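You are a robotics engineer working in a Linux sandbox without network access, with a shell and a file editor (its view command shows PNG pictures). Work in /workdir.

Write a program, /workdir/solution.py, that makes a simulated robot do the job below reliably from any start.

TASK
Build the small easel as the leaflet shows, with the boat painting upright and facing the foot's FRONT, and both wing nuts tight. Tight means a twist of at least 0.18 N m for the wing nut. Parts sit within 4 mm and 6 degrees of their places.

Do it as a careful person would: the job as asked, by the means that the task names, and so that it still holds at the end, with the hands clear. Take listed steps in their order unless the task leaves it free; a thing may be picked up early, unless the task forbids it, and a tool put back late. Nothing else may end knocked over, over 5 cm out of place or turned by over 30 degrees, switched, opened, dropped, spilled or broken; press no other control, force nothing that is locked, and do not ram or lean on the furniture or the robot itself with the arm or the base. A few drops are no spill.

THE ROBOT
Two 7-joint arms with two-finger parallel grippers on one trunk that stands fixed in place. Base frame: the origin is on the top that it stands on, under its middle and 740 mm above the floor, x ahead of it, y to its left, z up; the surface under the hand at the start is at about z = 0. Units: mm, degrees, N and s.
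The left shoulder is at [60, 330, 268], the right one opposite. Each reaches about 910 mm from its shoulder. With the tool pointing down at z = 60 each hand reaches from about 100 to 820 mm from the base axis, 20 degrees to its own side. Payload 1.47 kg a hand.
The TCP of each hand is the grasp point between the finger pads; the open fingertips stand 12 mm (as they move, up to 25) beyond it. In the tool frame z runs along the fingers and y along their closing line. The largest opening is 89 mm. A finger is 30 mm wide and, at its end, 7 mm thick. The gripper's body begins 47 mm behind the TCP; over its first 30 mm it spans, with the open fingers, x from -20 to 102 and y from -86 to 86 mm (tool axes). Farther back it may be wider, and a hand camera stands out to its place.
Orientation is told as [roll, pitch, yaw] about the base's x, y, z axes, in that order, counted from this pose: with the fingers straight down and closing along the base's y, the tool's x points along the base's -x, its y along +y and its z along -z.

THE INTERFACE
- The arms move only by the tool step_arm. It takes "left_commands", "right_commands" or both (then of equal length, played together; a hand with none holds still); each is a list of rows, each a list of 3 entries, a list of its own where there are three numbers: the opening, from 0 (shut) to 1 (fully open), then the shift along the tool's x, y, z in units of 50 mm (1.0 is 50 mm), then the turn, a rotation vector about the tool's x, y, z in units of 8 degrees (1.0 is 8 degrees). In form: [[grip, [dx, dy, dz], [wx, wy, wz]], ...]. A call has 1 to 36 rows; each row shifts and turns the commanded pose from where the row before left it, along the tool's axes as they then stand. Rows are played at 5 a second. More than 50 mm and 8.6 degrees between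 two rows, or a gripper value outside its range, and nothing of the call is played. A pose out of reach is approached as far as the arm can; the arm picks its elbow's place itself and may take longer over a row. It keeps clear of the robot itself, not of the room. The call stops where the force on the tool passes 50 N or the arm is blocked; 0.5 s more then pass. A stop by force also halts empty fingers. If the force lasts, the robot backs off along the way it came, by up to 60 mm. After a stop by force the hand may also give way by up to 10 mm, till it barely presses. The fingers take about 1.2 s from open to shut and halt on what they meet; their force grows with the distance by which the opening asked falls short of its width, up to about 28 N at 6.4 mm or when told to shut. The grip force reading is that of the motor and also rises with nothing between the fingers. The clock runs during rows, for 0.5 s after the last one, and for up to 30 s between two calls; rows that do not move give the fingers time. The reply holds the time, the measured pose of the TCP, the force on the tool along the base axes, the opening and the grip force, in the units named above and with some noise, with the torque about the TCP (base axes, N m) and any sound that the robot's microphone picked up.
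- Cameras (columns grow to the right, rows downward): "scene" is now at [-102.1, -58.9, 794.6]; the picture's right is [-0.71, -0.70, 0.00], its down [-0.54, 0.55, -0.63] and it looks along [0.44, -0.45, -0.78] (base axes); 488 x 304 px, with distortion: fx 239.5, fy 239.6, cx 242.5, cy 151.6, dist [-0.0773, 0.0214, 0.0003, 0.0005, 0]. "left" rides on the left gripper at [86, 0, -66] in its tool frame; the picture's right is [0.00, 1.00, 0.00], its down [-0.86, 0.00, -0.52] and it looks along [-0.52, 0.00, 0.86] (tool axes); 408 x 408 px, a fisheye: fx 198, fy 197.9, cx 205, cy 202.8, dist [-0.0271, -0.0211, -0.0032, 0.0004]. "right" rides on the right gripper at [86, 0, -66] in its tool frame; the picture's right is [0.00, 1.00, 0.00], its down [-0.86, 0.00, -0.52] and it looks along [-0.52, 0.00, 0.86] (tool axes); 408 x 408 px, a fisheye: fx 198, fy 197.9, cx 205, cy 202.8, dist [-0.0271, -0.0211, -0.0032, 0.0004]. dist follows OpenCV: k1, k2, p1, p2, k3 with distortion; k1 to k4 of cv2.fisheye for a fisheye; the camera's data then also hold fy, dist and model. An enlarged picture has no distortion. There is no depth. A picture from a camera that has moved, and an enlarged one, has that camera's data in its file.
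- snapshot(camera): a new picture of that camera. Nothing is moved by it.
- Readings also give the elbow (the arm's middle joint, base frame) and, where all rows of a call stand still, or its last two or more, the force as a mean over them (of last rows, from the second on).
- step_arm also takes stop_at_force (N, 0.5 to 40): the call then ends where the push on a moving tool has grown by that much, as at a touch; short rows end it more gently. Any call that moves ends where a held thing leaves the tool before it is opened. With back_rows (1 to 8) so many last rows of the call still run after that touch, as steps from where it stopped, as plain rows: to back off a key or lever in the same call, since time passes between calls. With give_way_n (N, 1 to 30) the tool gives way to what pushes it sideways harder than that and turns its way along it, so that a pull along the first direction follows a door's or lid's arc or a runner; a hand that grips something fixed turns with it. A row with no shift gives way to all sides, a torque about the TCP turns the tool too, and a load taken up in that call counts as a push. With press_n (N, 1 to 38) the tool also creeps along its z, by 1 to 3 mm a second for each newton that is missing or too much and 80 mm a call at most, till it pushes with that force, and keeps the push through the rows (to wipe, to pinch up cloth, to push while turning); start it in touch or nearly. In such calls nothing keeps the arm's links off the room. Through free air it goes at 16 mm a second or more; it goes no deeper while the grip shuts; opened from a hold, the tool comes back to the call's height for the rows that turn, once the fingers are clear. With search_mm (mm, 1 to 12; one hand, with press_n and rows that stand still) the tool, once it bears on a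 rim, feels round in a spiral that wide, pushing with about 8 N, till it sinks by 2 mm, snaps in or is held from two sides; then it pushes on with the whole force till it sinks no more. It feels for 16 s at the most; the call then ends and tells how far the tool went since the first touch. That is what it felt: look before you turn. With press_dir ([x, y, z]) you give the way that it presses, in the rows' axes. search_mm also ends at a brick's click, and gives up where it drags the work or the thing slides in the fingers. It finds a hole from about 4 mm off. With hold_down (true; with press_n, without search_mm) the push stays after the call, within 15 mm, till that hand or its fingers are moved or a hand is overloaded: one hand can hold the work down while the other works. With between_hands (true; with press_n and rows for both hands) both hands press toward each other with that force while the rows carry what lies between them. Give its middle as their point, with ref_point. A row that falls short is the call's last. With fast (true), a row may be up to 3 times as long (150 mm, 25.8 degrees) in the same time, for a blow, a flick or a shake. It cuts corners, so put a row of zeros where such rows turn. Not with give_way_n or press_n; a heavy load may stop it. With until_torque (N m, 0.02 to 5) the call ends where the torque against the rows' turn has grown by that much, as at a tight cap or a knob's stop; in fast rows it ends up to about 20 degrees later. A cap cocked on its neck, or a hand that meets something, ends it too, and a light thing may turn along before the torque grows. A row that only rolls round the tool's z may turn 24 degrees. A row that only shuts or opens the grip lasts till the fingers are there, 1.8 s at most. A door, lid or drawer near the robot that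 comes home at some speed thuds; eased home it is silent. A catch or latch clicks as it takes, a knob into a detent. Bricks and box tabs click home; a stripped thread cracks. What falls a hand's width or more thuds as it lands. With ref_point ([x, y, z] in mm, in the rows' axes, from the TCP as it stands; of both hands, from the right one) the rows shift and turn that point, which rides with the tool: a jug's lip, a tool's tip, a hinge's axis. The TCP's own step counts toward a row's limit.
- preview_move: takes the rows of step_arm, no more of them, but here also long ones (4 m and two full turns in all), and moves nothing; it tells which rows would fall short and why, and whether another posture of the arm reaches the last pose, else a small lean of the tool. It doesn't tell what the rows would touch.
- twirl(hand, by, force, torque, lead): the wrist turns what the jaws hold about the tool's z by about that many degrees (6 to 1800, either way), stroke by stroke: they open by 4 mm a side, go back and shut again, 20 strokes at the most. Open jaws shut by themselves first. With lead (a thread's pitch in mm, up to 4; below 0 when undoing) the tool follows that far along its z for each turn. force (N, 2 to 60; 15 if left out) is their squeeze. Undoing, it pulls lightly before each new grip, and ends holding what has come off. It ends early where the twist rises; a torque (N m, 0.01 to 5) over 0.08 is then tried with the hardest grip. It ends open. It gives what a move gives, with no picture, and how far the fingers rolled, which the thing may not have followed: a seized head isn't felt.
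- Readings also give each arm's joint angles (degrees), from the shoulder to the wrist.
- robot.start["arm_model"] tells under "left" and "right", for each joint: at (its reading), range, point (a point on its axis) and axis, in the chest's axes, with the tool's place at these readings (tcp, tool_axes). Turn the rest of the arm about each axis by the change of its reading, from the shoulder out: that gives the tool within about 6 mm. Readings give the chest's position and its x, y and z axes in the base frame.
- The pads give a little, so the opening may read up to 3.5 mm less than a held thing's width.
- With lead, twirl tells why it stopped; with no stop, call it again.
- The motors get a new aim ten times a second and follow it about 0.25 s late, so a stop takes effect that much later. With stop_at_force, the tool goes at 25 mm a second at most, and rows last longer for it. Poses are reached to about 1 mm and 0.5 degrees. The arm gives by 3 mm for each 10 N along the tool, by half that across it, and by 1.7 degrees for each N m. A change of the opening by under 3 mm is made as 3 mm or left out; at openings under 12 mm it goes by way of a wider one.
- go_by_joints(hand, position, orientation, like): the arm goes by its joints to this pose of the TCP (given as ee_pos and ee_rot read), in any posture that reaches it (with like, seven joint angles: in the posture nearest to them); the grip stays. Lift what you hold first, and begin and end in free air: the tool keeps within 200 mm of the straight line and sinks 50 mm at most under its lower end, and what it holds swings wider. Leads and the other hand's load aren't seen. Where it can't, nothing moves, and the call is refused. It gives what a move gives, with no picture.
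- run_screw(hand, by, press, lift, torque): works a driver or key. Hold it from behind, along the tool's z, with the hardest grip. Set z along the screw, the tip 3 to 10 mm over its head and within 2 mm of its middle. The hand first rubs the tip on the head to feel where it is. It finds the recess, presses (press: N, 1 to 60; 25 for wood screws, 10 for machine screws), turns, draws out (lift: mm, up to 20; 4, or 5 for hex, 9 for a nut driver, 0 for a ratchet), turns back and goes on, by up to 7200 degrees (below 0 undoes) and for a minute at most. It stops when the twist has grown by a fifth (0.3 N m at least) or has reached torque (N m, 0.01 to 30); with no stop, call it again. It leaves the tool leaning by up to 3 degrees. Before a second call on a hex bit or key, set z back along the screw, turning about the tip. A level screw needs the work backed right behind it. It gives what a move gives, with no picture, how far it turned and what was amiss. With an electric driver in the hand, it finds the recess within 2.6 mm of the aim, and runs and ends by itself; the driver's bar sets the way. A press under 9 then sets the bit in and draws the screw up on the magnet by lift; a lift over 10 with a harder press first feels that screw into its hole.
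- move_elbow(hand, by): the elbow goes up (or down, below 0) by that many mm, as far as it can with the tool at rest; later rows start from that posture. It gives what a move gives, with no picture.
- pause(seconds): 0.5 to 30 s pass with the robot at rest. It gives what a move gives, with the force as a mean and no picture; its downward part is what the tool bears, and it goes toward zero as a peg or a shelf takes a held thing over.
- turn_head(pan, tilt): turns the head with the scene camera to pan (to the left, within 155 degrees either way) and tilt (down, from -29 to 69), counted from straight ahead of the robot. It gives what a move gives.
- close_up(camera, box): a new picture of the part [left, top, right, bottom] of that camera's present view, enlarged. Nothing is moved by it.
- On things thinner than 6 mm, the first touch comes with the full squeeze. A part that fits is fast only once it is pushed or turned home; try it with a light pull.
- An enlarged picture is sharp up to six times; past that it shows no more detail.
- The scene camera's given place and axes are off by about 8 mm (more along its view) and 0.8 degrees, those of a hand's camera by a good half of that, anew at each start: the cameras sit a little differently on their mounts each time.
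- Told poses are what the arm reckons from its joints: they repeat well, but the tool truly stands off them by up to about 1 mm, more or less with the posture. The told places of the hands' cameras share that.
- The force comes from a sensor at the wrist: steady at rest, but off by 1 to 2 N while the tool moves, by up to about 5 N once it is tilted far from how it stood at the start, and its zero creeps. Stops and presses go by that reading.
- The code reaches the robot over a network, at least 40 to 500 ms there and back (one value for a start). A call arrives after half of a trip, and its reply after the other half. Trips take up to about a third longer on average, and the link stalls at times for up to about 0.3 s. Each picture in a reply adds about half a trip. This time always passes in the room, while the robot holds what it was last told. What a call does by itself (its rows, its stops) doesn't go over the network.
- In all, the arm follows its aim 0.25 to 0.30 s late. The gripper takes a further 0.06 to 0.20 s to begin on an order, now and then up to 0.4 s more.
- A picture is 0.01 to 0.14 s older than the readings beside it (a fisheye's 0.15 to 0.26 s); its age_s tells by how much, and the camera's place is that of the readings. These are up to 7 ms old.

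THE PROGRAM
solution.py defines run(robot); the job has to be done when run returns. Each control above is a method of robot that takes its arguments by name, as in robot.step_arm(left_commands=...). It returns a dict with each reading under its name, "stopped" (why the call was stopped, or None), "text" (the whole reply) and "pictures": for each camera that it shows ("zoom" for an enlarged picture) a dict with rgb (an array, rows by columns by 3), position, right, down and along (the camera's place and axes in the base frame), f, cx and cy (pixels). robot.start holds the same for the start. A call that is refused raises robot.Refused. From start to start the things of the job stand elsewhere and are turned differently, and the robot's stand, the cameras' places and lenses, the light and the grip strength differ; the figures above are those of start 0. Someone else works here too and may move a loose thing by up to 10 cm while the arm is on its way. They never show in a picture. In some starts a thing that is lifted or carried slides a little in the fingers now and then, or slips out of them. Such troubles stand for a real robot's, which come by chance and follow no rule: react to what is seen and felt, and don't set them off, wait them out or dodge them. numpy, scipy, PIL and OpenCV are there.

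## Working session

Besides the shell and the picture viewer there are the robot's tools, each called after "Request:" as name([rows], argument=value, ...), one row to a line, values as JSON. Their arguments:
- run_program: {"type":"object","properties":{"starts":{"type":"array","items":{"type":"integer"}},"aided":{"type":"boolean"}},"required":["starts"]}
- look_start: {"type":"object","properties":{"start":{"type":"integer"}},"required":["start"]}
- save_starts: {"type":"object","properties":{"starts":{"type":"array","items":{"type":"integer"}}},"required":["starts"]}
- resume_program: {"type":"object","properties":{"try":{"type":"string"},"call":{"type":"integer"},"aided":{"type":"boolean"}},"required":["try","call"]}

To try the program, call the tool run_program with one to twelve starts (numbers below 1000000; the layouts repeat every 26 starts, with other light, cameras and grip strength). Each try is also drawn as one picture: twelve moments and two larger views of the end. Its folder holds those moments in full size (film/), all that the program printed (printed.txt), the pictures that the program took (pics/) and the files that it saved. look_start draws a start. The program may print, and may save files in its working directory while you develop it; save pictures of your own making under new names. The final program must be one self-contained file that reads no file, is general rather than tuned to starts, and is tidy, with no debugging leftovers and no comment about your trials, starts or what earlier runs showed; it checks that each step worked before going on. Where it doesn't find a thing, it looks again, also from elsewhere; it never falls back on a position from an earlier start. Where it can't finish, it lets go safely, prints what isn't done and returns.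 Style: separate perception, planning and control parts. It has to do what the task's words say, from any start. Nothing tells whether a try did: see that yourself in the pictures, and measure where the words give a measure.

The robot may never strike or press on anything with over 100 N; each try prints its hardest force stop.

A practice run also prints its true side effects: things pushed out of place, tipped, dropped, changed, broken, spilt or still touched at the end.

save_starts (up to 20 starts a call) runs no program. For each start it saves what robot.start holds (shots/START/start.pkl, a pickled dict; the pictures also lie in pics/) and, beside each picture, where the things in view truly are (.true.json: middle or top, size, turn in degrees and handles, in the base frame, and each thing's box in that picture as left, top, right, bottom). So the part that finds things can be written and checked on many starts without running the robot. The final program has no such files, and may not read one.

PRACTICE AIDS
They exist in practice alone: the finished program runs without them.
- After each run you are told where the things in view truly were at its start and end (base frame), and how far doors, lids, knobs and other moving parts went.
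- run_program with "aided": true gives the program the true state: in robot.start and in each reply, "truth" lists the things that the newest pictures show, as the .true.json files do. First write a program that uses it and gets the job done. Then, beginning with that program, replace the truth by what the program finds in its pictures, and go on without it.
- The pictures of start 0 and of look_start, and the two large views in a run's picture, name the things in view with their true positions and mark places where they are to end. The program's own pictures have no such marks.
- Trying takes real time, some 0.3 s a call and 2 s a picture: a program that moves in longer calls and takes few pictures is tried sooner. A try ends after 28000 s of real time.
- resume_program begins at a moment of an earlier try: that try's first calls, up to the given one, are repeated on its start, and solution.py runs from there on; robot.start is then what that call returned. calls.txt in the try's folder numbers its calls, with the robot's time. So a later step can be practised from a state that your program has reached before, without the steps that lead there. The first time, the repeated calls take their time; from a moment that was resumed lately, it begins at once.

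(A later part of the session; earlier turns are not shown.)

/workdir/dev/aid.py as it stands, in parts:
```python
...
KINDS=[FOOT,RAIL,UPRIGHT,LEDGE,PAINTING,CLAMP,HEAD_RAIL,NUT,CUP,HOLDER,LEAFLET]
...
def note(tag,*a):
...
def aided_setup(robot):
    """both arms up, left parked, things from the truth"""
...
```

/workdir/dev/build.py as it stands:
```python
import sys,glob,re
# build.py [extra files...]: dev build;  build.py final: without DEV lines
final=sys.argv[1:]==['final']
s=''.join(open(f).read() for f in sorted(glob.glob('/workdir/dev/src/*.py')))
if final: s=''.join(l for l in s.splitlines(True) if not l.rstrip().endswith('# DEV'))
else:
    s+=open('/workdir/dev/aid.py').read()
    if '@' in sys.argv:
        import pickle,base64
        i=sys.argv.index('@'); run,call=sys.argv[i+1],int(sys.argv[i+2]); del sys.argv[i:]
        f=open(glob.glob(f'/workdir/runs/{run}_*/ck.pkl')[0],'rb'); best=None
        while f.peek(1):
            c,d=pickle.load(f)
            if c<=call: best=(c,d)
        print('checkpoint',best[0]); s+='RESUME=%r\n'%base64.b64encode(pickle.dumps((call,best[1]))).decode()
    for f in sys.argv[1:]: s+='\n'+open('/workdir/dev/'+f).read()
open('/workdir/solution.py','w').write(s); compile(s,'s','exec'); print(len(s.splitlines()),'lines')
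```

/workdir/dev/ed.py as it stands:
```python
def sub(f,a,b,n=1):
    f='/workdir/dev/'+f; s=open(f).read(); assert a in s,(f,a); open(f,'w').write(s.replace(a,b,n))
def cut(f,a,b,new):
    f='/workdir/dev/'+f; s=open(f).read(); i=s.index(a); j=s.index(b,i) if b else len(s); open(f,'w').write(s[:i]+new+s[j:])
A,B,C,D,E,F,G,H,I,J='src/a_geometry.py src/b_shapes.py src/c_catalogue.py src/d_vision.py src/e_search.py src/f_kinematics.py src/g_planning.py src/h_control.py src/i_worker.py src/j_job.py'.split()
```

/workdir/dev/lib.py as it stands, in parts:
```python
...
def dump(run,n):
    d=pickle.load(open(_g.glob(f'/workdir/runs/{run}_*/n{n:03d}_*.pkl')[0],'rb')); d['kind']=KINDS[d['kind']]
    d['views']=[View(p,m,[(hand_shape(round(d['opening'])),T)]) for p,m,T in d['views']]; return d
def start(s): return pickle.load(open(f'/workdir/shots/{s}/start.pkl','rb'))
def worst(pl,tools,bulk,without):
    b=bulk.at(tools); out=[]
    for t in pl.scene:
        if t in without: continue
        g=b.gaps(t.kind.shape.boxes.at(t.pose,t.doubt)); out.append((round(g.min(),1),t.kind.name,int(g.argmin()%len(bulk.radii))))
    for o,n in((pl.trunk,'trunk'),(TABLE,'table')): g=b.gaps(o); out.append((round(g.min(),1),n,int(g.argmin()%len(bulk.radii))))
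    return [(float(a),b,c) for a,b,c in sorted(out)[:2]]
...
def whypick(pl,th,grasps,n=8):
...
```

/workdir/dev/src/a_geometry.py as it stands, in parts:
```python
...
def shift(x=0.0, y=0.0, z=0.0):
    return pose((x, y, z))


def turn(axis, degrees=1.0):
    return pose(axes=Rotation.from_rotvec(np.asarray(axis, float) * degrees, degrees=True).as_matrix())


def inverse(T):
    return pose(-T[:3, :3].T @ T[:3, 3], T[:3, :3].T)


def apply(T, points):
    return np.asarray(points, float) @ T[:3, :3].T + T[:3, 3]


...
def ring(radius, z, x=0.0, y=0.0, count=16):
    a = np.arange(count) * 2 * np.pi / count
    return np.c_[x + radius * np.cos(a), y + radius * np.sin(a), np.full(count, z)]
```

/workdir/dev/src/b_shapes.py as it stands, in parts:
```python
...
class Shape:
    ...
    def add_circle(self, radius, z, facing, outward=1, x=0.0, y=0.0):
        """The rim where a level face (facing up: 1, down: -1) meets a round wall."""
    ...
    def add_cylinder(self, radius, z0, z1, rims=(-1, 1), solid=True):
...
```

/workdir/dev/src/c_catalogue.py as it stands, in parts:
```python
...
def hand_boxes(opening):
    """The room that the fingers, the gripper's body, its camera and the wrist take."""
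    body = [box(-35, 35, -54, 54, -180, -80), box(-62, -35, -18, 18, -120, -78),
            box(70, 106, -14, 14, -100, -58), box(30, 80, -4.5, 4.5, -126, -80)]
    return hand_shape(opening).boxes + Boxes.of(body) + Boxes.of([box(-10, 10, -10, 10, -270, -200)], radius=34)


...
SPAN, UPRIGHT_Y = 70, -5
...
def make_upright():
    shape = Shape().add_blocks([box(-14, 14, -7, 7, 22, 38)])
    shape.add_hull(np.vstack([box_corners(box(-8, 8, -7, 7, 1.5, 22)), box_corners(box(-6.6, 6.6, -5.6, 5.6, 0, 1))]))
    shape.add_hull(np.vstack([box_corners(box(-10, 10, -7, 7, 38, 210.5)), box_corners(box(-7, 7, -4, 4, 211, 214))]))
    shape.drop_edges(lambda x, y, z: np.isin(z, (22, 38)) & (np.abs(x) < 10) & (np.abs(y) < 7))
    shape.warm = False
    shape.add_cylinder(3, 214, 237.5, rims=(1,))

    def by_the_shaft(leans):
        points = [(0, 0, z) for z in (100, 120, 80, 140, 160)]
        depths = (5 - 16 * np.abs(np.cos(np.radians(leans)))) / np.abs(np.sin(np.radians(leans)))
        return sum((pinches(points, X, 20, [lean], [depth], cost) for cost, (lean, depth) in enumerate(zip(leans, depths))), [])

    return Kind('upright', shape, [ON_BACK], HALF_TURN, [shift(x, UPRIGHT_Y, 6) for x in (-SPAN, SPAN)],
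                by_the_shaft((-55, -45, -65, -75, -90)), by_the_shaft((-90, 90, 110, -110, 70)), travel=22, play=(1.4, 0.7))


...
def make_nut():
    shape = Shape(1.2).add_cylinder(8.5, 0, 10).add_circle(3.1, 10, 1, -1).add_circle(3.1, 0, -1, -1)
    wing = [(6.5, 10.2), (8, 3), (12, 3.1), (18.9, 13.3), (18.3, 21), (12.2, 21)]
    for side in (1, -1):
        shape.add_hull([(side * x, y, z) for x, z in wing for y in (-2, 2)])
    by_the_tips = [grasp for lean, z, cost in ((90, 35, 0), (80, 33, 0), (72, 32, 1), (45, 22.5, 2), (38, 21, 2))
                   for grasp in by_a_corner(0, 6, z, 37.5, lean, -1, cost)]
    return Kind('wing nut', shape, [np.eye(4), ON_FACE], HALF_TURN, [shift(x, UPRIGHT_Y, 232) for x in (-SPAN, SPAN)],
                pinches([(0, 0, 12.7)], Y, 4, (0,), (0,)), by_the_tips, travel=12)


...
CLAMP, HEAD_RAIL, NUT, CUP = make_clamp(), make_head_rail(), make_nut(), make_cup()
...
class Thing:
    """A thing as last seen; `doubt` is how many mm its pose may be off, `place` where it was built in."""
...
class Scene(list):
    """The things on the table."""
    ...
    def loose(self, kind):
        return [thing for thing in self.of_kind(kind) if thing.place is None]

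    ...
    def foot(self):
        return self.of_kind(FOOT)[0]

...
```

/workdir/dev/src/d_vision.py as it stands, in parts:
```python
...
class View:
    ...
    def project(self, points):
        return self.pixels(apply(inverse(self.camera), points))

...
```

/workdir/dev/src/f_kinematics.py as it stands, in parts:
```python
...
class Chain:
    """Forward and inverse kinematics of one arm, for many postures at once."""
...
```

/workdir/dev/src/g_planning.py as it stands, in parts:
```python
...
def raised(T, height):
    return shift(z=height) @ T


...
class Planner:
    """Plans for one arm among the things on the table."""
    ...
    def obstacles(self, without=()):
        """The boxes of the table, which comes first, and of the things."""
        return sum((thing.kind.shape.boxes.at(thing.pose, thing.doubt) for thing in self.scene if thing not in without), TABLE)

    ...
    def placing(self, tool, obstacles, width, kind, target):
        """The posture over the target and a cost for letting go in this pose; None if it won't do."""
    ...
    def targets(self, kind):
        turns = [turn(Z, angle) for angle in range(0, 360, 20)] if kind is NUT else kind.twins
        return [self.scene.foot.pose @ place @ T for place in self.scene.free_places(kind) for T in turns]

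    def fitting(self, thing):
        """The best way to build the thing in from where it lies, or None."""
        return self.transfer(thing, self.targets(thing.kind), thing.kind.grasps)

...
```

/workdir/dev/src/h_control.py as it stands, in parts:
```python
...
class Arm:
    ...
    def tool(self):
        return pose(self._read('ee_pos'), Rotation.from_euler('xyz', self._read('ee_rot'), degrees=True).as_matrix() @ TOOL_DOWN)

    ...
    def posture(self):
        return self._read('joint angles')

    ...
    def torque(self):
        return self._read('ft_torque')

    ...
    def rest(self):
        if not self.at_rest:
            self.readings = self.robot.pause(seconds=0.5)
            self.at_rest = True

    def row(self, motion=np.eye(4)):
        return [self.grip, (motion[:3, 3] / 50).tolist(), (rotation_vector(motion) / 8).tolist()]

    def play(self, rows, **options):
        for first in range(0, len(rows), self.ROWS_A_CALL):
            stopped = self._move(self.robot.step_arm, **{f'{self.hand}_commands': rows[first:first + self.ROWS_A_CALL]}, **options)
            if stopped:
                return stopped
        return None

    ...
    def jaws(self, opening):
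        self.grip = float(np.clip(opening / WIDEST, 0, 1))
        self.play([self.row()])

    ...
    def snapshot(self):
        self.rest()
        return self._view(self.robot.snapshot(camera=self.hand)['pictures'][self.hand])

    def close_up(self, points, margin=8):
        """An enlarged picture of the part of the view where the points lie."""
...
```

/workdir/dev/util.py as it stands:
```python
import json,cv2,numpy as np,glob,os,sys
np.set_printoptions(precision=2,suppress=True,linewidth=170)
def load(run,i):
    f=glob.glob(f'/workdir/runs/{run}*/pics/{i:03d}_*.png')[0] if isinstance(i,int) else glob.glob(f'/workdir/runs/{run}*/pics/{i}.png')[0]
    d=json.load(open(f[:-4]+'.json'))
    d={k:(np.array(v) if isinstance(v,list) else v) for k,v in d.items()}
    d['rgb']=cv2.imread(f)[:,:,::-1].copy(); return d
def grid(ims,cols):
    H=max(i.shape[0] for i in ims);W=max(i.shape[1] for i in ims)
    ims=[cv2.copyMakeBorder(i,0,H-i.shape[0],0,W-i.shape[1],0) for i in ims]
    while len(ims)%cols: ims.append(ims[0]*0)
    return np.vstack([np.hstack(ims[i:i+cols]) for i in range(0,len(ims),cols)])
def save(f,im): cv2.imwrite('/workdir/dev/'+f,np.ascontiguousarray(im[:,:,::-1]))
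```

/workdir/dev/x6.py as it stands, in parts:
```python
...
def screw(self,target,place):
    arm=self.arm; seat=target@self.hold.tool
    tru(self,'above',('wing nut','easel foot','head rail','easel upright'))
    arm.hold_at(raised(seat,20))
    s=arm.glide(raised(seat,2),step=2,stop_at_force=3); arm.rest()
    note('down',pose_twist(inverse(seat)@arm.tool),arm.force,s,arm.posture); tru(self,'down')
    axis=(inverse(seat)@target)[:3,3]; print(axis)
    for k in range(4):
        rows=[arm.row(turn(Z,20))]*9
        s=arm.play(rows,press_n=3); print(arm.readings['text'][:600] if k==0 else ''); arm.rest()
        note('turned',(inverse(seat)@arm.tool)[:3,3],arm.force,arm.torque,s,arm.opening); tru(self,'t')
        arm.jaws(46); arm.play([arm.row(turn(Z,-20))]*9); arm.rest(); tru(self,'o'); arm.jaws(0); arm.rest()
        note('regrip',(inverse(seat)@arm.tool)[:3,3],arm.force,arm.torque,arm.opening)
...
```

```bash
cd /workdir/dev; cat >> lib.py <<'EOF'
def ck(run,call=1e9):
    f=open(_g.glob(f'/workdir/runs/{run}_*/ck.pkl')[0],'rb'); best=None
    while f.peek(1):
        c,d=pickle.load(f)
        if c<=call: best=d
    scene=Scene(Thing(KINDS[k],T,dd,None if p is None else KINDS[k].places[p]) for k,T,dd,p in best['things'])
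    return scene,Planner(Chain(start(0),'right'),scene),best
EOF
cat > t.py <<'EOF'
from lib import *
scene,pl,d=ck('027')
for t in scene: print(t.kind.name,t.doubt,apply(inverse(scene.foot.pose),t.middle))
for n in scene.loose(NUT):
    whypick(pl,n,NUT.grasps); print(pl.fitting(n))
g=NUT.grasps[0]
for T in pl.targets(NUT)[::6]:
    print(worst(pl,T@g.tool,hand_boxes(12),[]),pl.placing(T@g.tool,pl.obstacles(),4,NUT,T))
EOF
python t.py
```

```text
foot 0.5 [-0.  0. 22.]
back rail 0.5 [-0.2  55.63 16.59]
upright 0.5 [-70.67  -3.9  125.54]
dipper cup 1.5 [ 407.71 -199.64   15.46]
upright 0.5 [ 69.25  -4.49 125.51]
dipper cup 1.5 [372.02  46.47  15.73]
ledge 0.5 [ -0.07 -17.36  54.34]
painting 0.5 [  0.06 -20.91 115.84]
canvas clamp 0.5 [ -0.27 -13.54 179.9 ]
head rail 0.5 [ -0.67  -4.21 226.77]
wing nut 1.5 [ 289.3  -152.83   10.25]
wing nut 1.5 [ 341.3  -178.07   10.11]
leaflet 5 [-115.33  306.45  107.55]
holder 1.5 [223.47  78.97  14.57]
  pick 0.0 [ 0.  0. 37.] lean 0 0.0 [(12.4, 'table', 0), (23.3, 'wing nut', 5)] [ 58.  19.   0. 128.   0.  33.  67.] True [40.]
  pick 0.0 [ 0.  0. 37.] lean 0 0.0 [(12.4, 'table', 0), (23.3, 'wing nut', 1)] [  58.   19.    0.  128.    0.   33. -113.] True [40.]
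None
  pick 0.0 [ 0.  0. 37.] lean 0 0.0 [(12.4, 'table', 0), (22.6, 'wing nut', 1)] [ 64.  23.   0. 121.   0.  36.  26.] True [40.]
  pick 0.0 [ 0.  0. 37.] lean 0 3.0 [(12.4, 'table', 0), (22.6, 'wing nut', 5)] [  64.   23.    0.  121.    0.   36. -154.] True [40.]
None
[(1.3, 'upright', 0), (10.9, 'head rail', 0)] None
[(1.4, 'upright', 0), (10.9, 'head rail', 0)] None
[(0.2, 'upright', 4), (10.9, 'head rail', 4)] None
[(2.1, 'upright', 0), (11.2, 'head rail', 0)] None
[(1.1, 'upright', 0), (11.2, 'head rail', 0)] None
[(0.7, 'upright', 4), (11.2, 'head rail', 4)] None
```

```bash
cd /workdir/dev; cat > /tmp/e.py <<'EOF'
import sys; sys.path.insert(0,'/workdir/dev')
from ed import *
sub(C,"[shift(x, UPRIGHT_Y, 232) for x in (-SPAN, SPAN)]","[shift(x, UPRIGHT_Y, 243.5) for x in (-SPAN, SPAN)]")
sub(C,"by_the_tips, travel=12)","by_the_tips, travel=2)")
sub('x6.py',"raised(seat,20)","raised(seat,10)"); sub('x6.py',"raised(seat,2),","raised(seat,-8),")
EOF
python /tmp/e.py; python t.py | tail -12; python build.py x6.py @ 027 293
```

```text
       [  -0.96,    0.28,   -0.  , -252.88],
       [  -0.  ,   -0.  ,    1.  ,  242.87],
       [   0.  ,    0.  ,    0.  ,    1.  ]]), grasp=Grasp(tool=array([[-1.  ,  0.  ,  0.  ,  0.  ],
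       [ 0.  ,  1.  ,  0.  ,  0.  ],
       [ 0.  ,  0.  , -1.  , 37.27],
       [ 0.  ,  0.  ,  0.  ,  1.  ]]), width=4, cost=0.0, closes=True), opening=26, hover=array([ 64.1 ,  16.48,   0.  , 120.03,   0.01,  43.49,  26.1 ]), entry=array([  9.38,  -1.81,   0.  , 106.46,   0.13,  75.4 , -96.66]), cost=np.float64(0.8530921712424892))
[(11.0, 'upright', 4), (22.4, 'head rail', 0)] (array([  9.39,  -1.78,   0.  , 106.42,   0.13,  75.41,  43.35]), np.float64(8.890166015530973))
[(11.1, 'upright', 0), (22.4, 'head rail', 0)] (array([  9.38,  -1.81,   0.  , 106.46,   0.13,  75.4 , -76.65]), np.float64(0.8897124628340388))
[(11.0, 'upright', 0), (22.4, 'head rail', 4)] (array([-57.78,  -4.38,  65.  , 106.39,   4.22,  75.55, 160.09]), np.float64(22.940100131811295))
[(11.1, 'upright', 0), (22.7, 'head rail', 0)] (array([ 24.01, -19.06,   0.  , 123.6 ,   0.14,  75.49,  57.97]), np.float64(9.864729093849451))
[(11.1, 'upright', 0), (22.7, 'head rail', 0)] (array([ 24.01, -19.09,   0.  , 123.62,   0.14,  75.49, -62.03]), np.float64(1.8645817615963811))
[(11.1, 'upright', 4), (22.7, 'head rail', 4)] None
checkpoint 293
1873 lines
```

Request:
resume_program(try="027_start2", call=293, aided=true)

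```text
start 2: the program ran to its end; ended at 456 s after 68 calls; force stops 0; side effects: ez nut0 is still touched; picture: runs/029_start2/film.png
truly, at the start (base frame, mm): easel foot middle [462.0, -218.0, 22.0], turned 146.0 degrees; notched back rail middle [445.0, 101.0, 13.0], turned 134.0 degrees; easel upright middle [643.0, -253.0, 7.0], turned 130.0 degrees; dipper cup middle [236.0, 176.0, 16.0], turned 131.0 degrees; easel upright middle [669.0, -309.0, 7.0], turned 133.0 degrees; dipper cup middle [128.0, -48.0, 16.0], turned -88.0 degrees; easel ledge middle [679.0, -408.0, 11.0], turned -138.0 degrees; small boat painting middle [233.0, -158.0, 68.0], turned 159.0 degrees; canvas clamp middle [364.0, -23.0, 11.0], turned -161.0 degrees; head rail middle [162.0, 51.0, 6.0], turned 145.0 degrees; wing nut middle [308.0, 71.0, 11.0], turned 171.0 degrees; wing nut middle [279.0, 121.0, 11.0], turned -142.0 degrees; leaflet middle [387.0, -536.0, 133.0], turned 142.0 degrees; canvas holder middle [233.0, -158.0, 15.0], turned 159.0 degrees
truly, at the end (base frame, mm): easel foot middle [462.0, -218.0, 22.0], turned 146.0 degrees; notched back rail middle [431.0, -264.0, 17.0], turned 145.0 degrees; easel upright middle [523.0, -254.0, 125.0], turned -35.0 degrees; dipper cup middle [236.0, 176.0, 16.0], turned 131.0 degrees; easel upright middle [407.0, -175.0, 125.0], turned 145.0 degrees; dipper cup middle [128.0, -48.0, 16.0], turned -88.0 degrees; easel ledge middle [472.0, -204.0, 55.0], turned 146.0 degrees; small boat painting middle [475.0, -200.0, 116.0], turned 146.0 degrees; canvas clamp middle [470.0, -207.0, 179.0], turned 146.0 degrees; head rail middle [465.0, -214.0, 227.0], turned 146.0 degrees; wing nut middle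 [524.0, -253.0, 247.0], turned 106.0 degrees; wing nut middle [279.0, 121.0, 11.0], turned -142.0 degrees; leaflet middle [387.0, -536.0, 133.0], turned 142.0 degrees; canvas holder middle [233.0, -158.0, 15.0], turned 159.0 degrees
 110.7  -0.4  70.8 -96.4]
   T down [('easel f', [-0.5, 1.5, 22.5], 146.0, 0), ('head ra', [-1.1, -4.2, 227.5], 145.0, 0), ('wing nu', [-71.0, -4.3, 249.6], 106.0, 0)]
[-0.04 -0.73 37.58]
time: 409.0
left_ee_pos: [279.7, 479.9, 379.6]
left_ee_rot: [0.1, -0.2, 180.0]
left_contact_force: [-0.1, 0.2, 0.2]
left_ft_torque: [-0.03, -0.01, 0.01]
left_gripper_width: 88.8
left_finger_force: 0.1
left_joint angles: [-34.7, -39.5, 0.2, 125.9, 0.1, 93.9, -34.5]
left_elbow: [-60.0, 246.9, 527.0]
right_ee_pos: [523.6, -252.7, 275.6]
right_ee_rot: [0.0, 0.0, 106.0]
right_contact_force: [-0.6, -0.1, 2.5]
right_ft_torque: [-0.02, -0.04, 0.03]
right_gripper_width: 4.0
right_finger_force: 25.6
right_joint angles: [22.0, -1.4, -12.5, 110.6, -0.4, 70.8, 83.7]
right_elbow: [105.2, -324.0, 561.9]
righ
[327] turned [ 0.49 -0.26  4.29] [-0.4  0.   2.6] [-0.04  0.    0.03] None 4.0
   T t [('easel f', [0.1, 0.7, 22.5], 146.0, 0), ('head ra', [-0.6, -5.0, 227.5], 146.0, 0), ('wing nu', [-70.4, -5.1, 249.6], -74.0, 0)]
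   T o [('easel f', [0.1, 0.7, 22.5], 146.0, 0), ('head ra', [-0.6, -5.0, 227.5], 145.0, 0), ('wing nu', [-70.1, -3.8, 249.6], -74.0, 0)]
[334] regrip [ 0.28 -0.22  5.29] [-0.5  0.3 -0.1] [-0.05 -0.06  0.01] 4.0

[336] turned [-0.34  0.12  5.89] [-0.7  0.2  3.2] [-0.02  0.    0.03] None 4.0
   T t [('easel f', [0.1, 0.7, 22.5], 146.0, 0), ('head ra', [-0.6, -5.0, 227.5], 146.0, 0), ('wing nu', [-71.0, -4.3, 248.6], 106.0, 0)]
   T o [('easel f', [0.1, 0.7, 22.5], 146.0, 0), ('head ra', [0.3, -4.5, 227.5], 145.0, 0), ('wing nu', [-70.2, -3.8, 248.6], 107.0, 0)]
[343] regrip [ 0.2  -0.66  6.89] [-0.3  0.   1.5] [ 0.01 -0.02  0.  ] 4.0

[345] turned [ 0.14 -0.47  7.39] [-0.8  0.2  2.9] [-0.04 -0.11  0.03] None 4.0
   T t [('easel f', [0.1, 0.7, 22.5], 146.0, 0), ('head ra', [0.3, -4.5, 227.5], 145.0, 0), ('wing nu', [-70.2, -3.8, 248.6], -74.0, 0)]
   T o [('easel f', [0.1, 0.7, 22.5], 146.0, 0), ('head ra', [0.3, -4.5, 227.5], 145.0, 0), ('wing nu', [-70.2, -3.8, 248.6], -73.0, 0)]
[352] regrip [0.1  0.04 7.69] [-0.6  0.3  2.7] [-0.04 -0.04  0.  ] 4.0

[354] turned [-0.26 -0.17  8.19] [-0.7  0.2  2.8] [ 0.   -0.03  0.03] None 4.0
   T t [('easel f', [0.1, 0.7, 22.5], 146.0, 0), ('head ra', [0.3, -4.5, 227.5], 145.0, 0), ('wing nu', [-71.0, -4.3, 247.6], 106.0, 0)]
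   T o [('easel f', [0.1, 0.7, 22.5], 146.0, 0), ('head ra', [0.3, -4.5, 227.5], 145.0, 0), ('wing nu', [-70.2, -3.8, 247.6], 108.0, 0)]
[361] regrip [-0.33 -0.3   8.19] [-0.5  0.1  3.1] [-0.02 -0.05  0.  ] 4.0
```

```bash
cd /workdir/runs/029_start2; head -16 printed.txt; sed -n 322,340p calls.txt; ls *.jpg; cd /workdir/dev; python -c "
import cv2,glob,numpy as np
ims=[cv2.imread(f) for f in sorted(glob.glob('../runs/029_start2/n0*.jpg'))]
im=np.hstack(ims); print(im.shape); im=cv2.resize(im,None,fx=1500/im.shape[1],fy=1500/im.shape[1],interpolation=cv2.INTER_AREA); cv2.imwrite('m.png',im)"
```

```text
[293] plan wing nut 0.0 0.61 26 [  58.   12.    0.  127.   -0.   41. -113.] [  9.  -2.   0. 106.   0.  75. -97.]
[299] sight#1 wing nut sup 0.95 n 276 [-0.9   0.24 -0.05 -0.    0.   -0.29]
[305] sight#2 wing nut sup 0.99 n 152 [ 0.07 -0.06 -0.14  0.    0.01 -0.09]
[307] closed 4.0 [-0.4  0.1  0.1] [-0.05 -0.08 -0.32  0.1  -0.21 -0.28]
[317] socket#3 upright sup 1.00 n 54 [-0.17  0.82 -1.35 -0.    0.01 -0.  ]
    [(0.96, 0.568, [-0.1, -0.0, 0.1]), (0.96, 0.572, [-0.1, 0.0, 0.7]), (0.92, 0.636, [-0.9, 0.8, 0.6])]
[319] hold#4 wing nut sup 0.96 n 65 [-0.11 -0.72 -0.01  0.01  0.06  0.28]
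    truth-fit [-0.39  0.25 -0.68]
   T above [('easel f', [-0.5, 1.5, 22.5], 146.0, 0), ('easel u', [-70.4, -3.7, 125.6], -34.0, 0), ('easel u', [69.1, -4.9, 125.3], 146.0, 0), ('head ra', [-0.6, -5.0, 227.5], 146.0, 0), ('wing nu', [-70.1, -3.8, 278.6], 106.0, 0)]
[324] down [-0.4  -0.42  3.59 -0.1   0.16  0.19] [-0.5 -0.3  0.3] stopped in row 9 (right hand): the force on the tool changed by as much as was asked; the commanded pose now lies on the row's line, as far along as the tool got [ 26.8  -1.6 -17.2 110.7  -0.4  70.8 -96.4]
   T down [('easel f', [-0.5, 1.5, 22.5], 146.0, 0), ('head ra', [-1.1, -4.2, 227.5], 145.0, 0), ('wing nu', [-71.0, -4.3, 249.6], 106.0, 0)]
[-0.04 -0.73 37.58]
time: 409.0
left_ee_pos: [279.7, 479.9, 379.6]
left_ee_rot: [0.1, -0.2, 180.0]
left_contact_force: [-0.1, 0.2, 0.2]
322 402.6 s pause
323 405.1 s step_arm
324 406.3 s pause
325 406.4 s snapshot
326 409.0 s step_arm
327 410.1 s pause
328 410.2 s snapshot
329 412.0 s step_arm
330 414.5 s step_arm
331 415.6 s pause
332 415.7 s snapshot
333 417.7 s step_arm
334 418.9 s pause
335 421.5 s step_arm
336 422.7 s pause
337 422.8 s snapshot
338 424.3 s step_arm
339 426.8 s step_arm
340 427.9 s pause
n001_sight.jpg
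n002_sight.jpg
n003_socket.jpg
n004_hold.jpg
(612, 3672, 3)
```

View /workdir/dev/m.png

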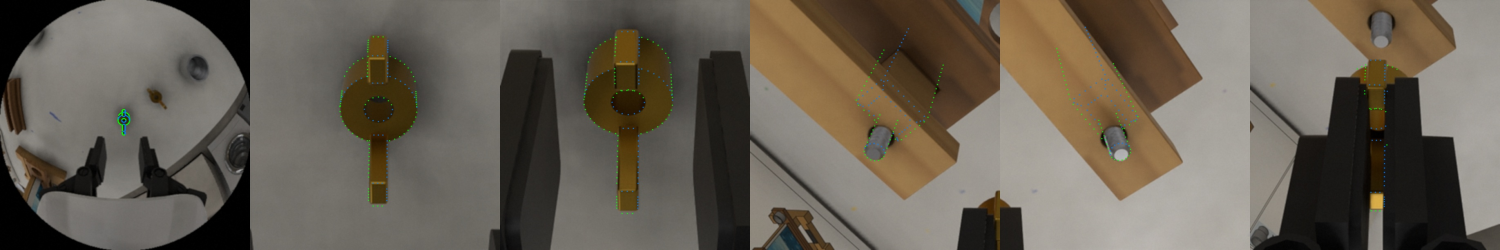

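```bash
cd /workdir/dev; cat > t.py <<'EOF'
from lib import *
d=dump('029',3); ims=[]
for v in d['views']:
    p=v.project(apply(d['fit'],[(0,0,232)]))[0].astype(int); k=6
    im=cv2.resize(v.rgb,None,fx=k,fy=k,interpolation=cv2.INTER_CUBIC)
    for r,z in ((3,227),(3,234),(2.2,238)):
        for q in v.project(apply(d['fit'],ring(r,z,count=24))): cv2.circle(im,tuple(np.round(q*k+(k-1)/2).astype(int).tolist()),1,(0,255,0),-1)
    ims.append(im[(p[1]-40)*k:(p[1]+40)*k,(p[0]-40)*k:(p[0]+40)*k])
print(d['fit'][:3,3],d['guess'][:3,3])
cv2.imwrite('m.png',np.hstack(ims)[:,:,::-1])
EOF
python t.py
```

```text
[ 523.   -252.85    4.8 ] [ 523.2  -253.65    6.16]
```

View /workdir/dev/m.png

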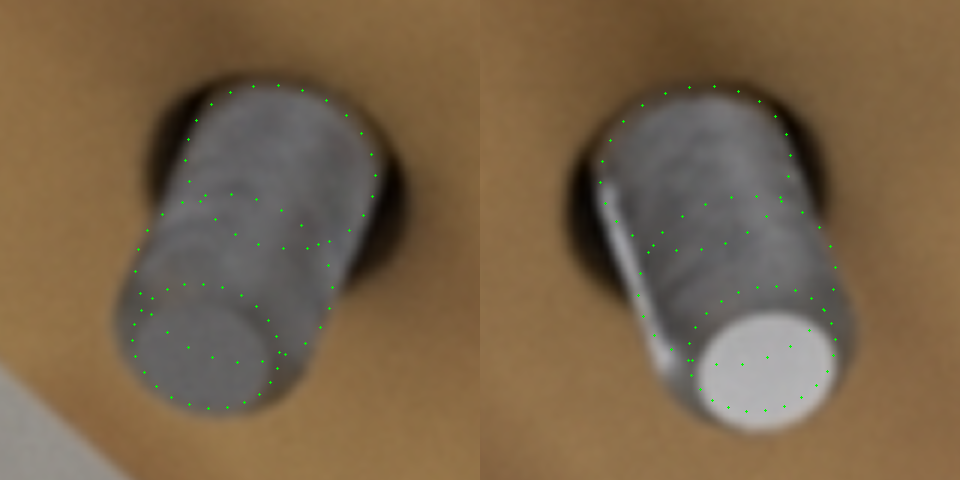

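```bash
cd /workdir/dev; cat > /tmp/e.py <<'EOF'
import sys; sys.path.insert(0,'/workdir/dev')
from ed import *
sub(C,"shape.add_cylinder(3, 214, 237.5, rims=(1,))","shape.add_cylinder(3, 214, 237, rims=(1,)).add_circle(2.05, 238, 1)")
EOF
python /tmp/e.py; cat > x7.py <<'EOF'
def tru(b,tag,names=('wing nut','easel foot','head rail')):
    r=b.arm.robot.snapshot(camera='right'); F=inverse(b.scene.foot.pose)
    print('   T',tag,[(t['name'][:7],apply(F,t['centre']).round().tolist(),round(t['yaw'],1)) for t in r['truth'] if t['name'] in names and (t['centre'][2]>100 or t['name']=='easel foot')])
def run(robot):
    self=b=aided_setup(robot); arm=b.arm; arm.grip=0
    for k in range(14):
        s=arm.play([arm.row(shift(z=.5/15)@turn(Z,12))]*15,until_torque=.08); t=arm.torque; arm.rest()
        note('turned',arm.tool[2,3],arm.posture[6],arm.force,t,arm.torque,s,arm.opening)
        if s: break
        arm.jaws(46); arm.play([arm.row(turn(Z,-20))]*9); arm.jaws(0)
    tru(b,'seat')
    for k in range(12):
        arm.play([arm.row(turn(Z,3))]); arm.rest(); note('more',arm.posture[6],arm.force,arm.torque,arm.opening,arm.readings['text'][-60:] if 'sound' in arm.readings['text'] else ''); tru(b,'')
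        if abs(arm.torque[2])>.45: break
EOF
python build.py x7.py @ 029 361
```

```text
checkpoint 361
1866 lines
```

Request:
resume_program(try="029_start2", call=361, aided=true)

```text
start 2: the program ran to its end; ended at 584 s after 79 calls; force stops 0; side effects: ez nut0 is still touched; picture: runs/030_start2/film.png
truly, at the start (base frame, mm): easel foot middle [462.0, -218.0, 22.0], turned 146.0 degrees; notched back rail middle [445.0, 101.0, 13.0], turned 134.0 degrees; easel upright middle [643.0, -253.0, 7.0], turned 130.0 degrees; dipper cup middle [236.0, 176.0, 16.0], turned 131.0 degrees; easel upright middle [669.0, -309.0, 7.0], turned 133.0 degrees; dipper cup middle [128.0, -48.0, 16.0], turned -88.0 degrees; easel ledge middle [679.0, -408.0, 11.0], turned -138.0 degrees; small boat painting middle [233.0, -158.0, 68.0], turned 159.0 degrees; canvas clamp middle [364.0, -23.0, 11.0], turned -161.0 degrees; head rail middle [162.0, 51.0, 6.0], turned 145.0 degrees; wing nut middle [308.0, 71.0, 11.0], turned 171.0 degrees; wing nut middle [279.0, 121.0, 11.0], turned -142.0 degrees; leaflet middle [387.0, -536.0, 133.0], turned 142.0 degrees; canvas holder middle [233.0, -158.0, 15.0], turned 159.0 degrees
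truly, at the end (base frame, mm): easel foot middle [467.0, -208.0, 22.0], turned 135.0 degrees; notched back rail middle [428.0, -247.0, 17.0], turned 135.0 degrees; easel upright middle [522.0, -254.0, 125.0], turned -47.0 degrees; dipper cup middle [236.0, 176.0, 16.0], turned 131.0 degrees; easel upright middle [422.0, -154.0, 125.0], turned 135.0 degrees; dipper cup middle [128.0, -48.0, 16.0], turned -88.0 degrees; easel ledge middle [480.0, -195.0, 55.0], turned 135.0 degrees; small boat painting middle [483.0, -191.0, 116.0], turned 135.0 degrees; canvas clamp middle [479.0, -197.0, 179.0], turned 135.0 degrees; head rail middle [475.0, -203.0, 228.0], turned 135.0 degrees; wing nut middle [523.0, -253.0, 244.0], turned 63.0 degrees; wing nut middle [279.0, 121.0, 11.0], turned -142.0 degrees; leaflet middle [387.0, -536.0, 133.0], turned 142.0 degrees; canvas holder middle [233.0, -158.0, 15.0], turned 159.0 degrees
 -0.1 ] stopped in row 3 (right hand): the torque grew by the amount asked; the commanded pose is now the measured one 4.0
   T seat [('easel f', [-0.0, 2.0, 22.0], 146.0), ('head ra', [-1.0, -1.0, 227.0], 150.0), ('wing nu', [-70.0, -5.0, 245.0], 98.0)]
[406] more -85.4 [0.2 0.2 0.2] [-0.02  0.05  0.01] 4.0 
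   T  [('easel f', [-0.0, 2.0, 22.0], 146.0), ('head ra', [-1.0, -5.0, 227.0], 147.0), ('wing nu', [-70.0, -5.0, 244.0], 95.0)]
[409] more -82.6 [-0.3 -0.3  0.3] [-0.02  0.    0.1 ] 4.0 
   T  [('easel f', [-0.0, 2.0, 22.0], 146.0), ('head ra', [-1.0, -6.0, 227.0], 145.0), ('wing nu', [-71.0, -4.0, 244.0], 92.0)]
[412] more -79.6 [ 0.  -0.2  0.2] [-0.01  0.02  0.11] 4.0 
   T  [('easel f', [-0.0, 2.0, 22.0], 146.0), ('head ra', [-1.0, -6.0, 227.0], 145.0), ('wing nu', [-71.0, -4.0, 244.0], 89.0)]
[415] more -76.7 [-0.2 -0.3  0.1] [ 0.   -0.02  0.13] 4.0 
   T  [('easel f', [-0.0, 2.0, 22.0], 146.0), ('head ra', [-1.0, -6.0, 227.0], 145.0), ('wing nu', [-71.0, -4.0, 244.0], 86.0)]
[418] more -73.7 [ 0.4 -0.2  0. ] [-0.02  0.07  0.19] 4.0 
   T  [('easel f', [-0.0, 2.0, 22.0], 146.0), ('head ra', [-1.0, -6.0, 227.0], 145.0), ('wing nu', [-71.0, -4.0, 244.0], 83.0)]
[421] more -70.8 [ 0.1 -0.2  0.3] [-0.02  0.    0.22] 4.0 
   T  [('easel f', [-0.0, 2.0, 22.0], 146.0), ('head ra', [-0.0, -7.0, 227.0], 145.0), ('wing nu', [-71.0, -4.0, 244.0], 81.0)]
[424] more -67.9 [-0.1 -0.1  0.2] [-0.05 -0.02  0.24] 4.0 
   T  [('easel f', [-0.0, 2.0, 22.0], 146.0), ('head ra', [-0.0, -7.0, 227.0], 145.0), ('wing nu', [-71.0, -4.0, 244.0], 78.0)]
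[427] more -65.0 [-0.8  0.3  0.3] [-0.11  0.    0.28] 4.4 
   T  [('easel f', [0.0, 1.0, 22.0], 145.0), ('head ra', [-0.0, -7.0, 227.0], 144.0), ('wing nu', [-70.0, -4.0, 244.0], 75.0)]
[430] more -61.8 [-0.9 -0.1  0. ] [-0.08  0.04  0.25] 4.4 
   T  [('easel f', [0.0, -2.0, 22.0], 143.0), ('head ra', [-1.0, -10.0, 227.0], 142.0), ('wing nu', [-70.0, -4.0, 245.0], 72.0)]
[433] more -58.7 [-1.4 -0.2  0.4] [-0.19  0.07  0.24] 4.0 
   T  [('easel f', [1.0, -5.0, 22.0], 140.0), ('head ra', [-1.0, -14.0, 227.0], 139.0), ('wing nu', [-70.0, -4.0, 245.0], 69.0)]
[436] more -56.1 [-1.3  0.4  0.1] [-0.11  0.07  0.27] 4.0 
   T  [('easel f', [1.0, -7.0, 22.0], 138.0), ('head ra', [-1.0, -16.0, 228.0], 137.0), ('wing nu', [-70.0, -4.0, 245.0], 66.0)]
[439] more -52.8 [-1.5  0.5  0.3] [-0.05 -0.02  0.24] 4.0 
   T  [('easel f', [2.0, -10.0, 22.0], 135.0), ('head ra', [-2.0, -19.0, 228.0], 134.0), ('wing nu', [-70.0, -5.0, 245.0], 63.0)]
```

```bash
cd /workdir/runs/030_start2; head -20 printed.txt
```

```text
[363] turned 271.3 83.3 [-0.7  0.2  2.8] [ 0.   -0.06  0.04] [-0.01 -0.05  0.04] None 4.0
[368] turned 270.8 82.9 [-0.4  0.1 -0.1] [ 0.03 -0.07  0.04] [ 0.01 -0.05  0.02] None 4.0
[373] turned 270.3 83.0 [-0.3 -0.1  2.8] [-0.02 -0.02  0.03] [-0.03 -0.03  0.03] None 4.0
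[378] turned 269.5 83.0 [-0.1  0.4  0.4] [-0.07 -0.01  0.01] [-0.05 -0.01  0.01] None 4.0
[383] turned 269.3 82.9 [0.1 0.3 0.1] [-0.03  0.04  0.02] [-0.07  0.01  0.02] None 4.0
[388] turned 269.3 82.9 [-0.3  0.   0.2] [ 0.01 -0.01  0.02] [-0.03 -0.02  0.02] None 4.0
[393] turned 269.4 83.0 [-0.2  0.5  0.1] [-0.04 -0.02  0.02] [-0.06 -0.03  0.02] None 4.0
[398] turned 269.9 82.7 [-0.1  0.3 -1.7] [-0.03 -0.01  0.03] [-0.04  0.01  0.04] None 4.0
[403] turned 269.8 -88.4 [1.  0.3 0.2] [-0.07 -0.01 -0.11] [-0.02  0.02 -0.1 ] stopped in row 3 (right hand): the torque grew by the amount asked; the commanded pose is now the measured one 4.0
   T seat [('easel f', [-0.0, 2.0, 22.0], 146.0), ('head ra', [-1.0, -1.0, 227.0], 150.0), ('wing nu', [-70.0, -5.0, 245.0], 98.0)]
[406] more -85.4 [0.2 0.2 0.2] [-0.02  0.05  0.01] 4.0 
   T  [('easel f', [-0.0, 2.0, 22.0], 146.0), ('head ra', [-1.0, -5.0, 227.0], 147.0), ('wing nu', [-70.0, -5.0, 244.0], 95.0)]
[409] more -82.6 [-0.3 -0.3  0.3] [-0.02  0.    0.1 ] 4.0 
   T  [('easel f', [-0.0, 2.0, 22.0], 146.0), ('head ra', [-1.0, -6.0, 227.0], 145.0), ('wing nu', [-71.0, -4.0, 244.0], 92.0)]
[412] more -79.6 [ 0.  -0.2  0.2] [-0.01  0.02  0.11] 4.0 
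   T  [('easel f', [-0.0, 2.0, 22.0], 146.0), ('head ra', [-1.0, -6.0, 227.0], 145.0), ('wing nu', [-71.0, -4.0, 244.0], 89.0)]
[415] more -76.7 [-0.2 -0.3  0.1] [ 0.   -0.02  0.13] 4.0 
   T  [('easel f', [-0.0, 2.0, 22.0], 146.0), ('head ra', [-1.0, -6.0, 227.0], 145.0), ('wing nu', [-71.0, -4.0, 244.0], 86.0)]
[418] more -73.7 [ 0.4 -0.2  0. ] [-0.02  0.07  0.19] 4.0 
   T  [('easel f', [-0.0, 2.0, 22.0], 146.0), ('head ra', [-1.0, -6.0, 227.0], 145.0), ('wing nu', [-71.0, -4.0, 244.0], 83.0)]
```

```bash
cd /workdir/dev; cat > x7.py <<'EOF'
def tru(b,tag,names=('wing nut','easel foot','head rail')):
    arm=b.arm; arm.rest(); r=b.arm.robot.snapshot(camera='right'); F=inverse(b.scene.foot.pose)
    print(tag,arm.tool[2,3],arm.posture[6],arm.force,arm.torque,arm.opening,[(t['name'][:4],*map(int,apply(F,t['centre']).round()),int(t['yaw'])) for t in r['truth'] if t['name'] in names and (t['centre'][2]>100 or t['name']=='easel foot')])
    cv2.imwrite(f'{_calls[0]}_{tag}.jpg',arm.close_up(apply(arm.tool,[(-25,-25,20),(25,25,45)])).rgb[:,:,::-1])
def run(robot):
    self=b=aided_setup(robot); arm=b.arm; arm.grip=0
    for k in range(2):
        tru(b,'turned'); arm.jaws(46); tru(b,'open'); arm.play([arm.row(turn(Z,-20))]*9); tru(b,'back'); arm.jaws(0); tru(b,'shut')
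        if k==0: s=arm.play([arm.row(shift(z=.5/15)@turn(Z,12))]*15,until_torque=.08); print(s)
EOF
python build.py x7.py @ 030 393
```

```text
checkpoint 393
1861 lines
```

Request:
resume_program(try="030_start2", call=393, aided=true)

```text
start 2: the program ran to its end; ended at 563 s after 30 calls; force stops 0; side effects: ez nut0 is still touched; picture: runs/031_start2/film.png
truly, at the start (base frame, mm): easel foot middle [462.0, -218.0, 22.0], turned 146.0 degrees; notched back rail middle [445.0, 101.0, 13.0], turned 134.0 degrees; easel upright middle [643.0, -253.0, 7.0], turned 130.0 degrees; dipper cup middle [236.0, 176.0, 16.0], turned 131.0 degrees; easel upright middle [669.0, -309.0, 7.0], turned 133.0 degrees; dipper cup middle [128.0, -48.0, 16.0], turned -88.0 degrees; easel ledge middle [679.0, -408.0, 11.0], turned -138.0 degrees; small boat painting middle [233.0, -158.0, 68.0], turned 159.0 degrees; canvas clamp middle [364.0, -23.0, 11.0], turned -161.0 degrees; head rail middle [162.0, 51.0, 6.0], turned 145.0 degrees; wing nut middle [308.0, 71.0, 11.0], turned 171.0 degrees; wing nut middle [279.0, 121.0, 11.0], turned -142.0 degrees; leaflet middle [387.0, -536.0, 133.0], turned 142.0 degrees; canvas holder middle [233.0, -158.0, 15.0], turned 159.0 degrees
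truly, at the end (base frame, mm): easel foot middle [463.0, -219.0, 22.0], turned 146.0 degrees; notched back rail middle [431.0, -264.0, 17.0], turned 145.0 degrees; easel upright middle [523.0, -254.0, 125.0], turned -36.0 degrees; dipper cup middle [236.0, 176.0, 16.0], turned 131.0 degrees; easel upright middle [408.0, -175.0, 125.0], turned 145.0 degrees; dipper cup middle [128.0, -48.0, 16.0], turned -88.0 degrees; easel ledge middle [473.0, -204.0, 55.0], turned 146.0 degrees; small boat painting middle [475.0, -201.0, 116.0], turned 146.0 degrees; canvas clamp middle [471.0, -207.0, 179.0], turned 146.0 degrees; head rail middle [466.0, -213.0, 227.0], turned 146.0 degrees; wing nut middle [524.0, -254.0, 243.0], turned 106.0 degrees; wing nut middle [279.0, 121.0, 11.0], turned -142.0 degrees; leaflet middle [387.0, -536.0, 133.0], turned 142.0 degrees; canvas holder middle [233.0, -158.0, 15.0], turned 159.0 degrees
turned 269.5 83.0 [-0.2  0.5  0.1] [-0.06 -0.03  0.02] 4.0 [('ease', -1, 1, 22, 146), ('head', -1, -5, 227, 146), ('wing', -71, -4, 245, -74)]
open 269.4 83.0 [-0.2  0.3 -0.1] [-0.05 -0.05  0.  ] 46.0 [('ease', -1, 1, 22, 146), ('head', -1, -5, 227, 146), ('wing', -70, -4, 245, -74)]
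back 270.0 -96.9 [ 0.  -0.2  0.1] [0.02 0.   0.  ] 46.0 [('ease', -1, 1, 22, 146), ('head', -1, -5, 227, 146), ('wing', -70, -4, 245, -74)]
shut 269.9 -96.9 [-0.1 -0.1  0.1] [0.01 0.02 0.02] 4.0 [('ease', -1, 1, 22, 146), ('head', -1, -5, 227, 146), ('wing', -71, -4, 245, -74)]
None
turned 269.4 82.7 [0.2 0.  0.5] [-0.02  0.05  0.03] 4.0 [('ease', -1, 1, 22, 146), ('head', 0, -6, 227, 146), ('wing', -71, -4, 244, 106)]
open 269.3 82.7 [0.2 0.  0.3] [-0.01  0.03 -0.01] 46.0 [('ease', -1, 1, 22, 146), ('head', 0, -6, 227, 146), ('wing', -70, -4, 244, 107)]
back 269.8 -96.9 [0.3 0.2 0. ] [-0.03  0.04 -0.01] 46.0 [('ease', -1, 1, 22, 146), ('head', 0, -6, 227, 146), ('wing', -70, -4, 244, 107)]
shut 269.7 -97.0 [0.  0.2 0. ] [-0.02  0.02  0.  ] 4.0 [('ease', -1, 1, 22, 146), ('head', 0, -6, 227, 146), ('wing', -71, -4, 244, 106)]
```

```bash
cd /workdir/dev; python -c "
import cv2,glob,numpy as np
ims=[cv2.resize(cv2.imread(f),(300,300)) for f in sorted(glob.glob('../runs/031_start2/*.jpg'))]
cv2.imwrite('m.png',np.vstack([np.hstack(ims[:4]),np.hstack(ims[4:8])]))"
```

```text
(no output)
```

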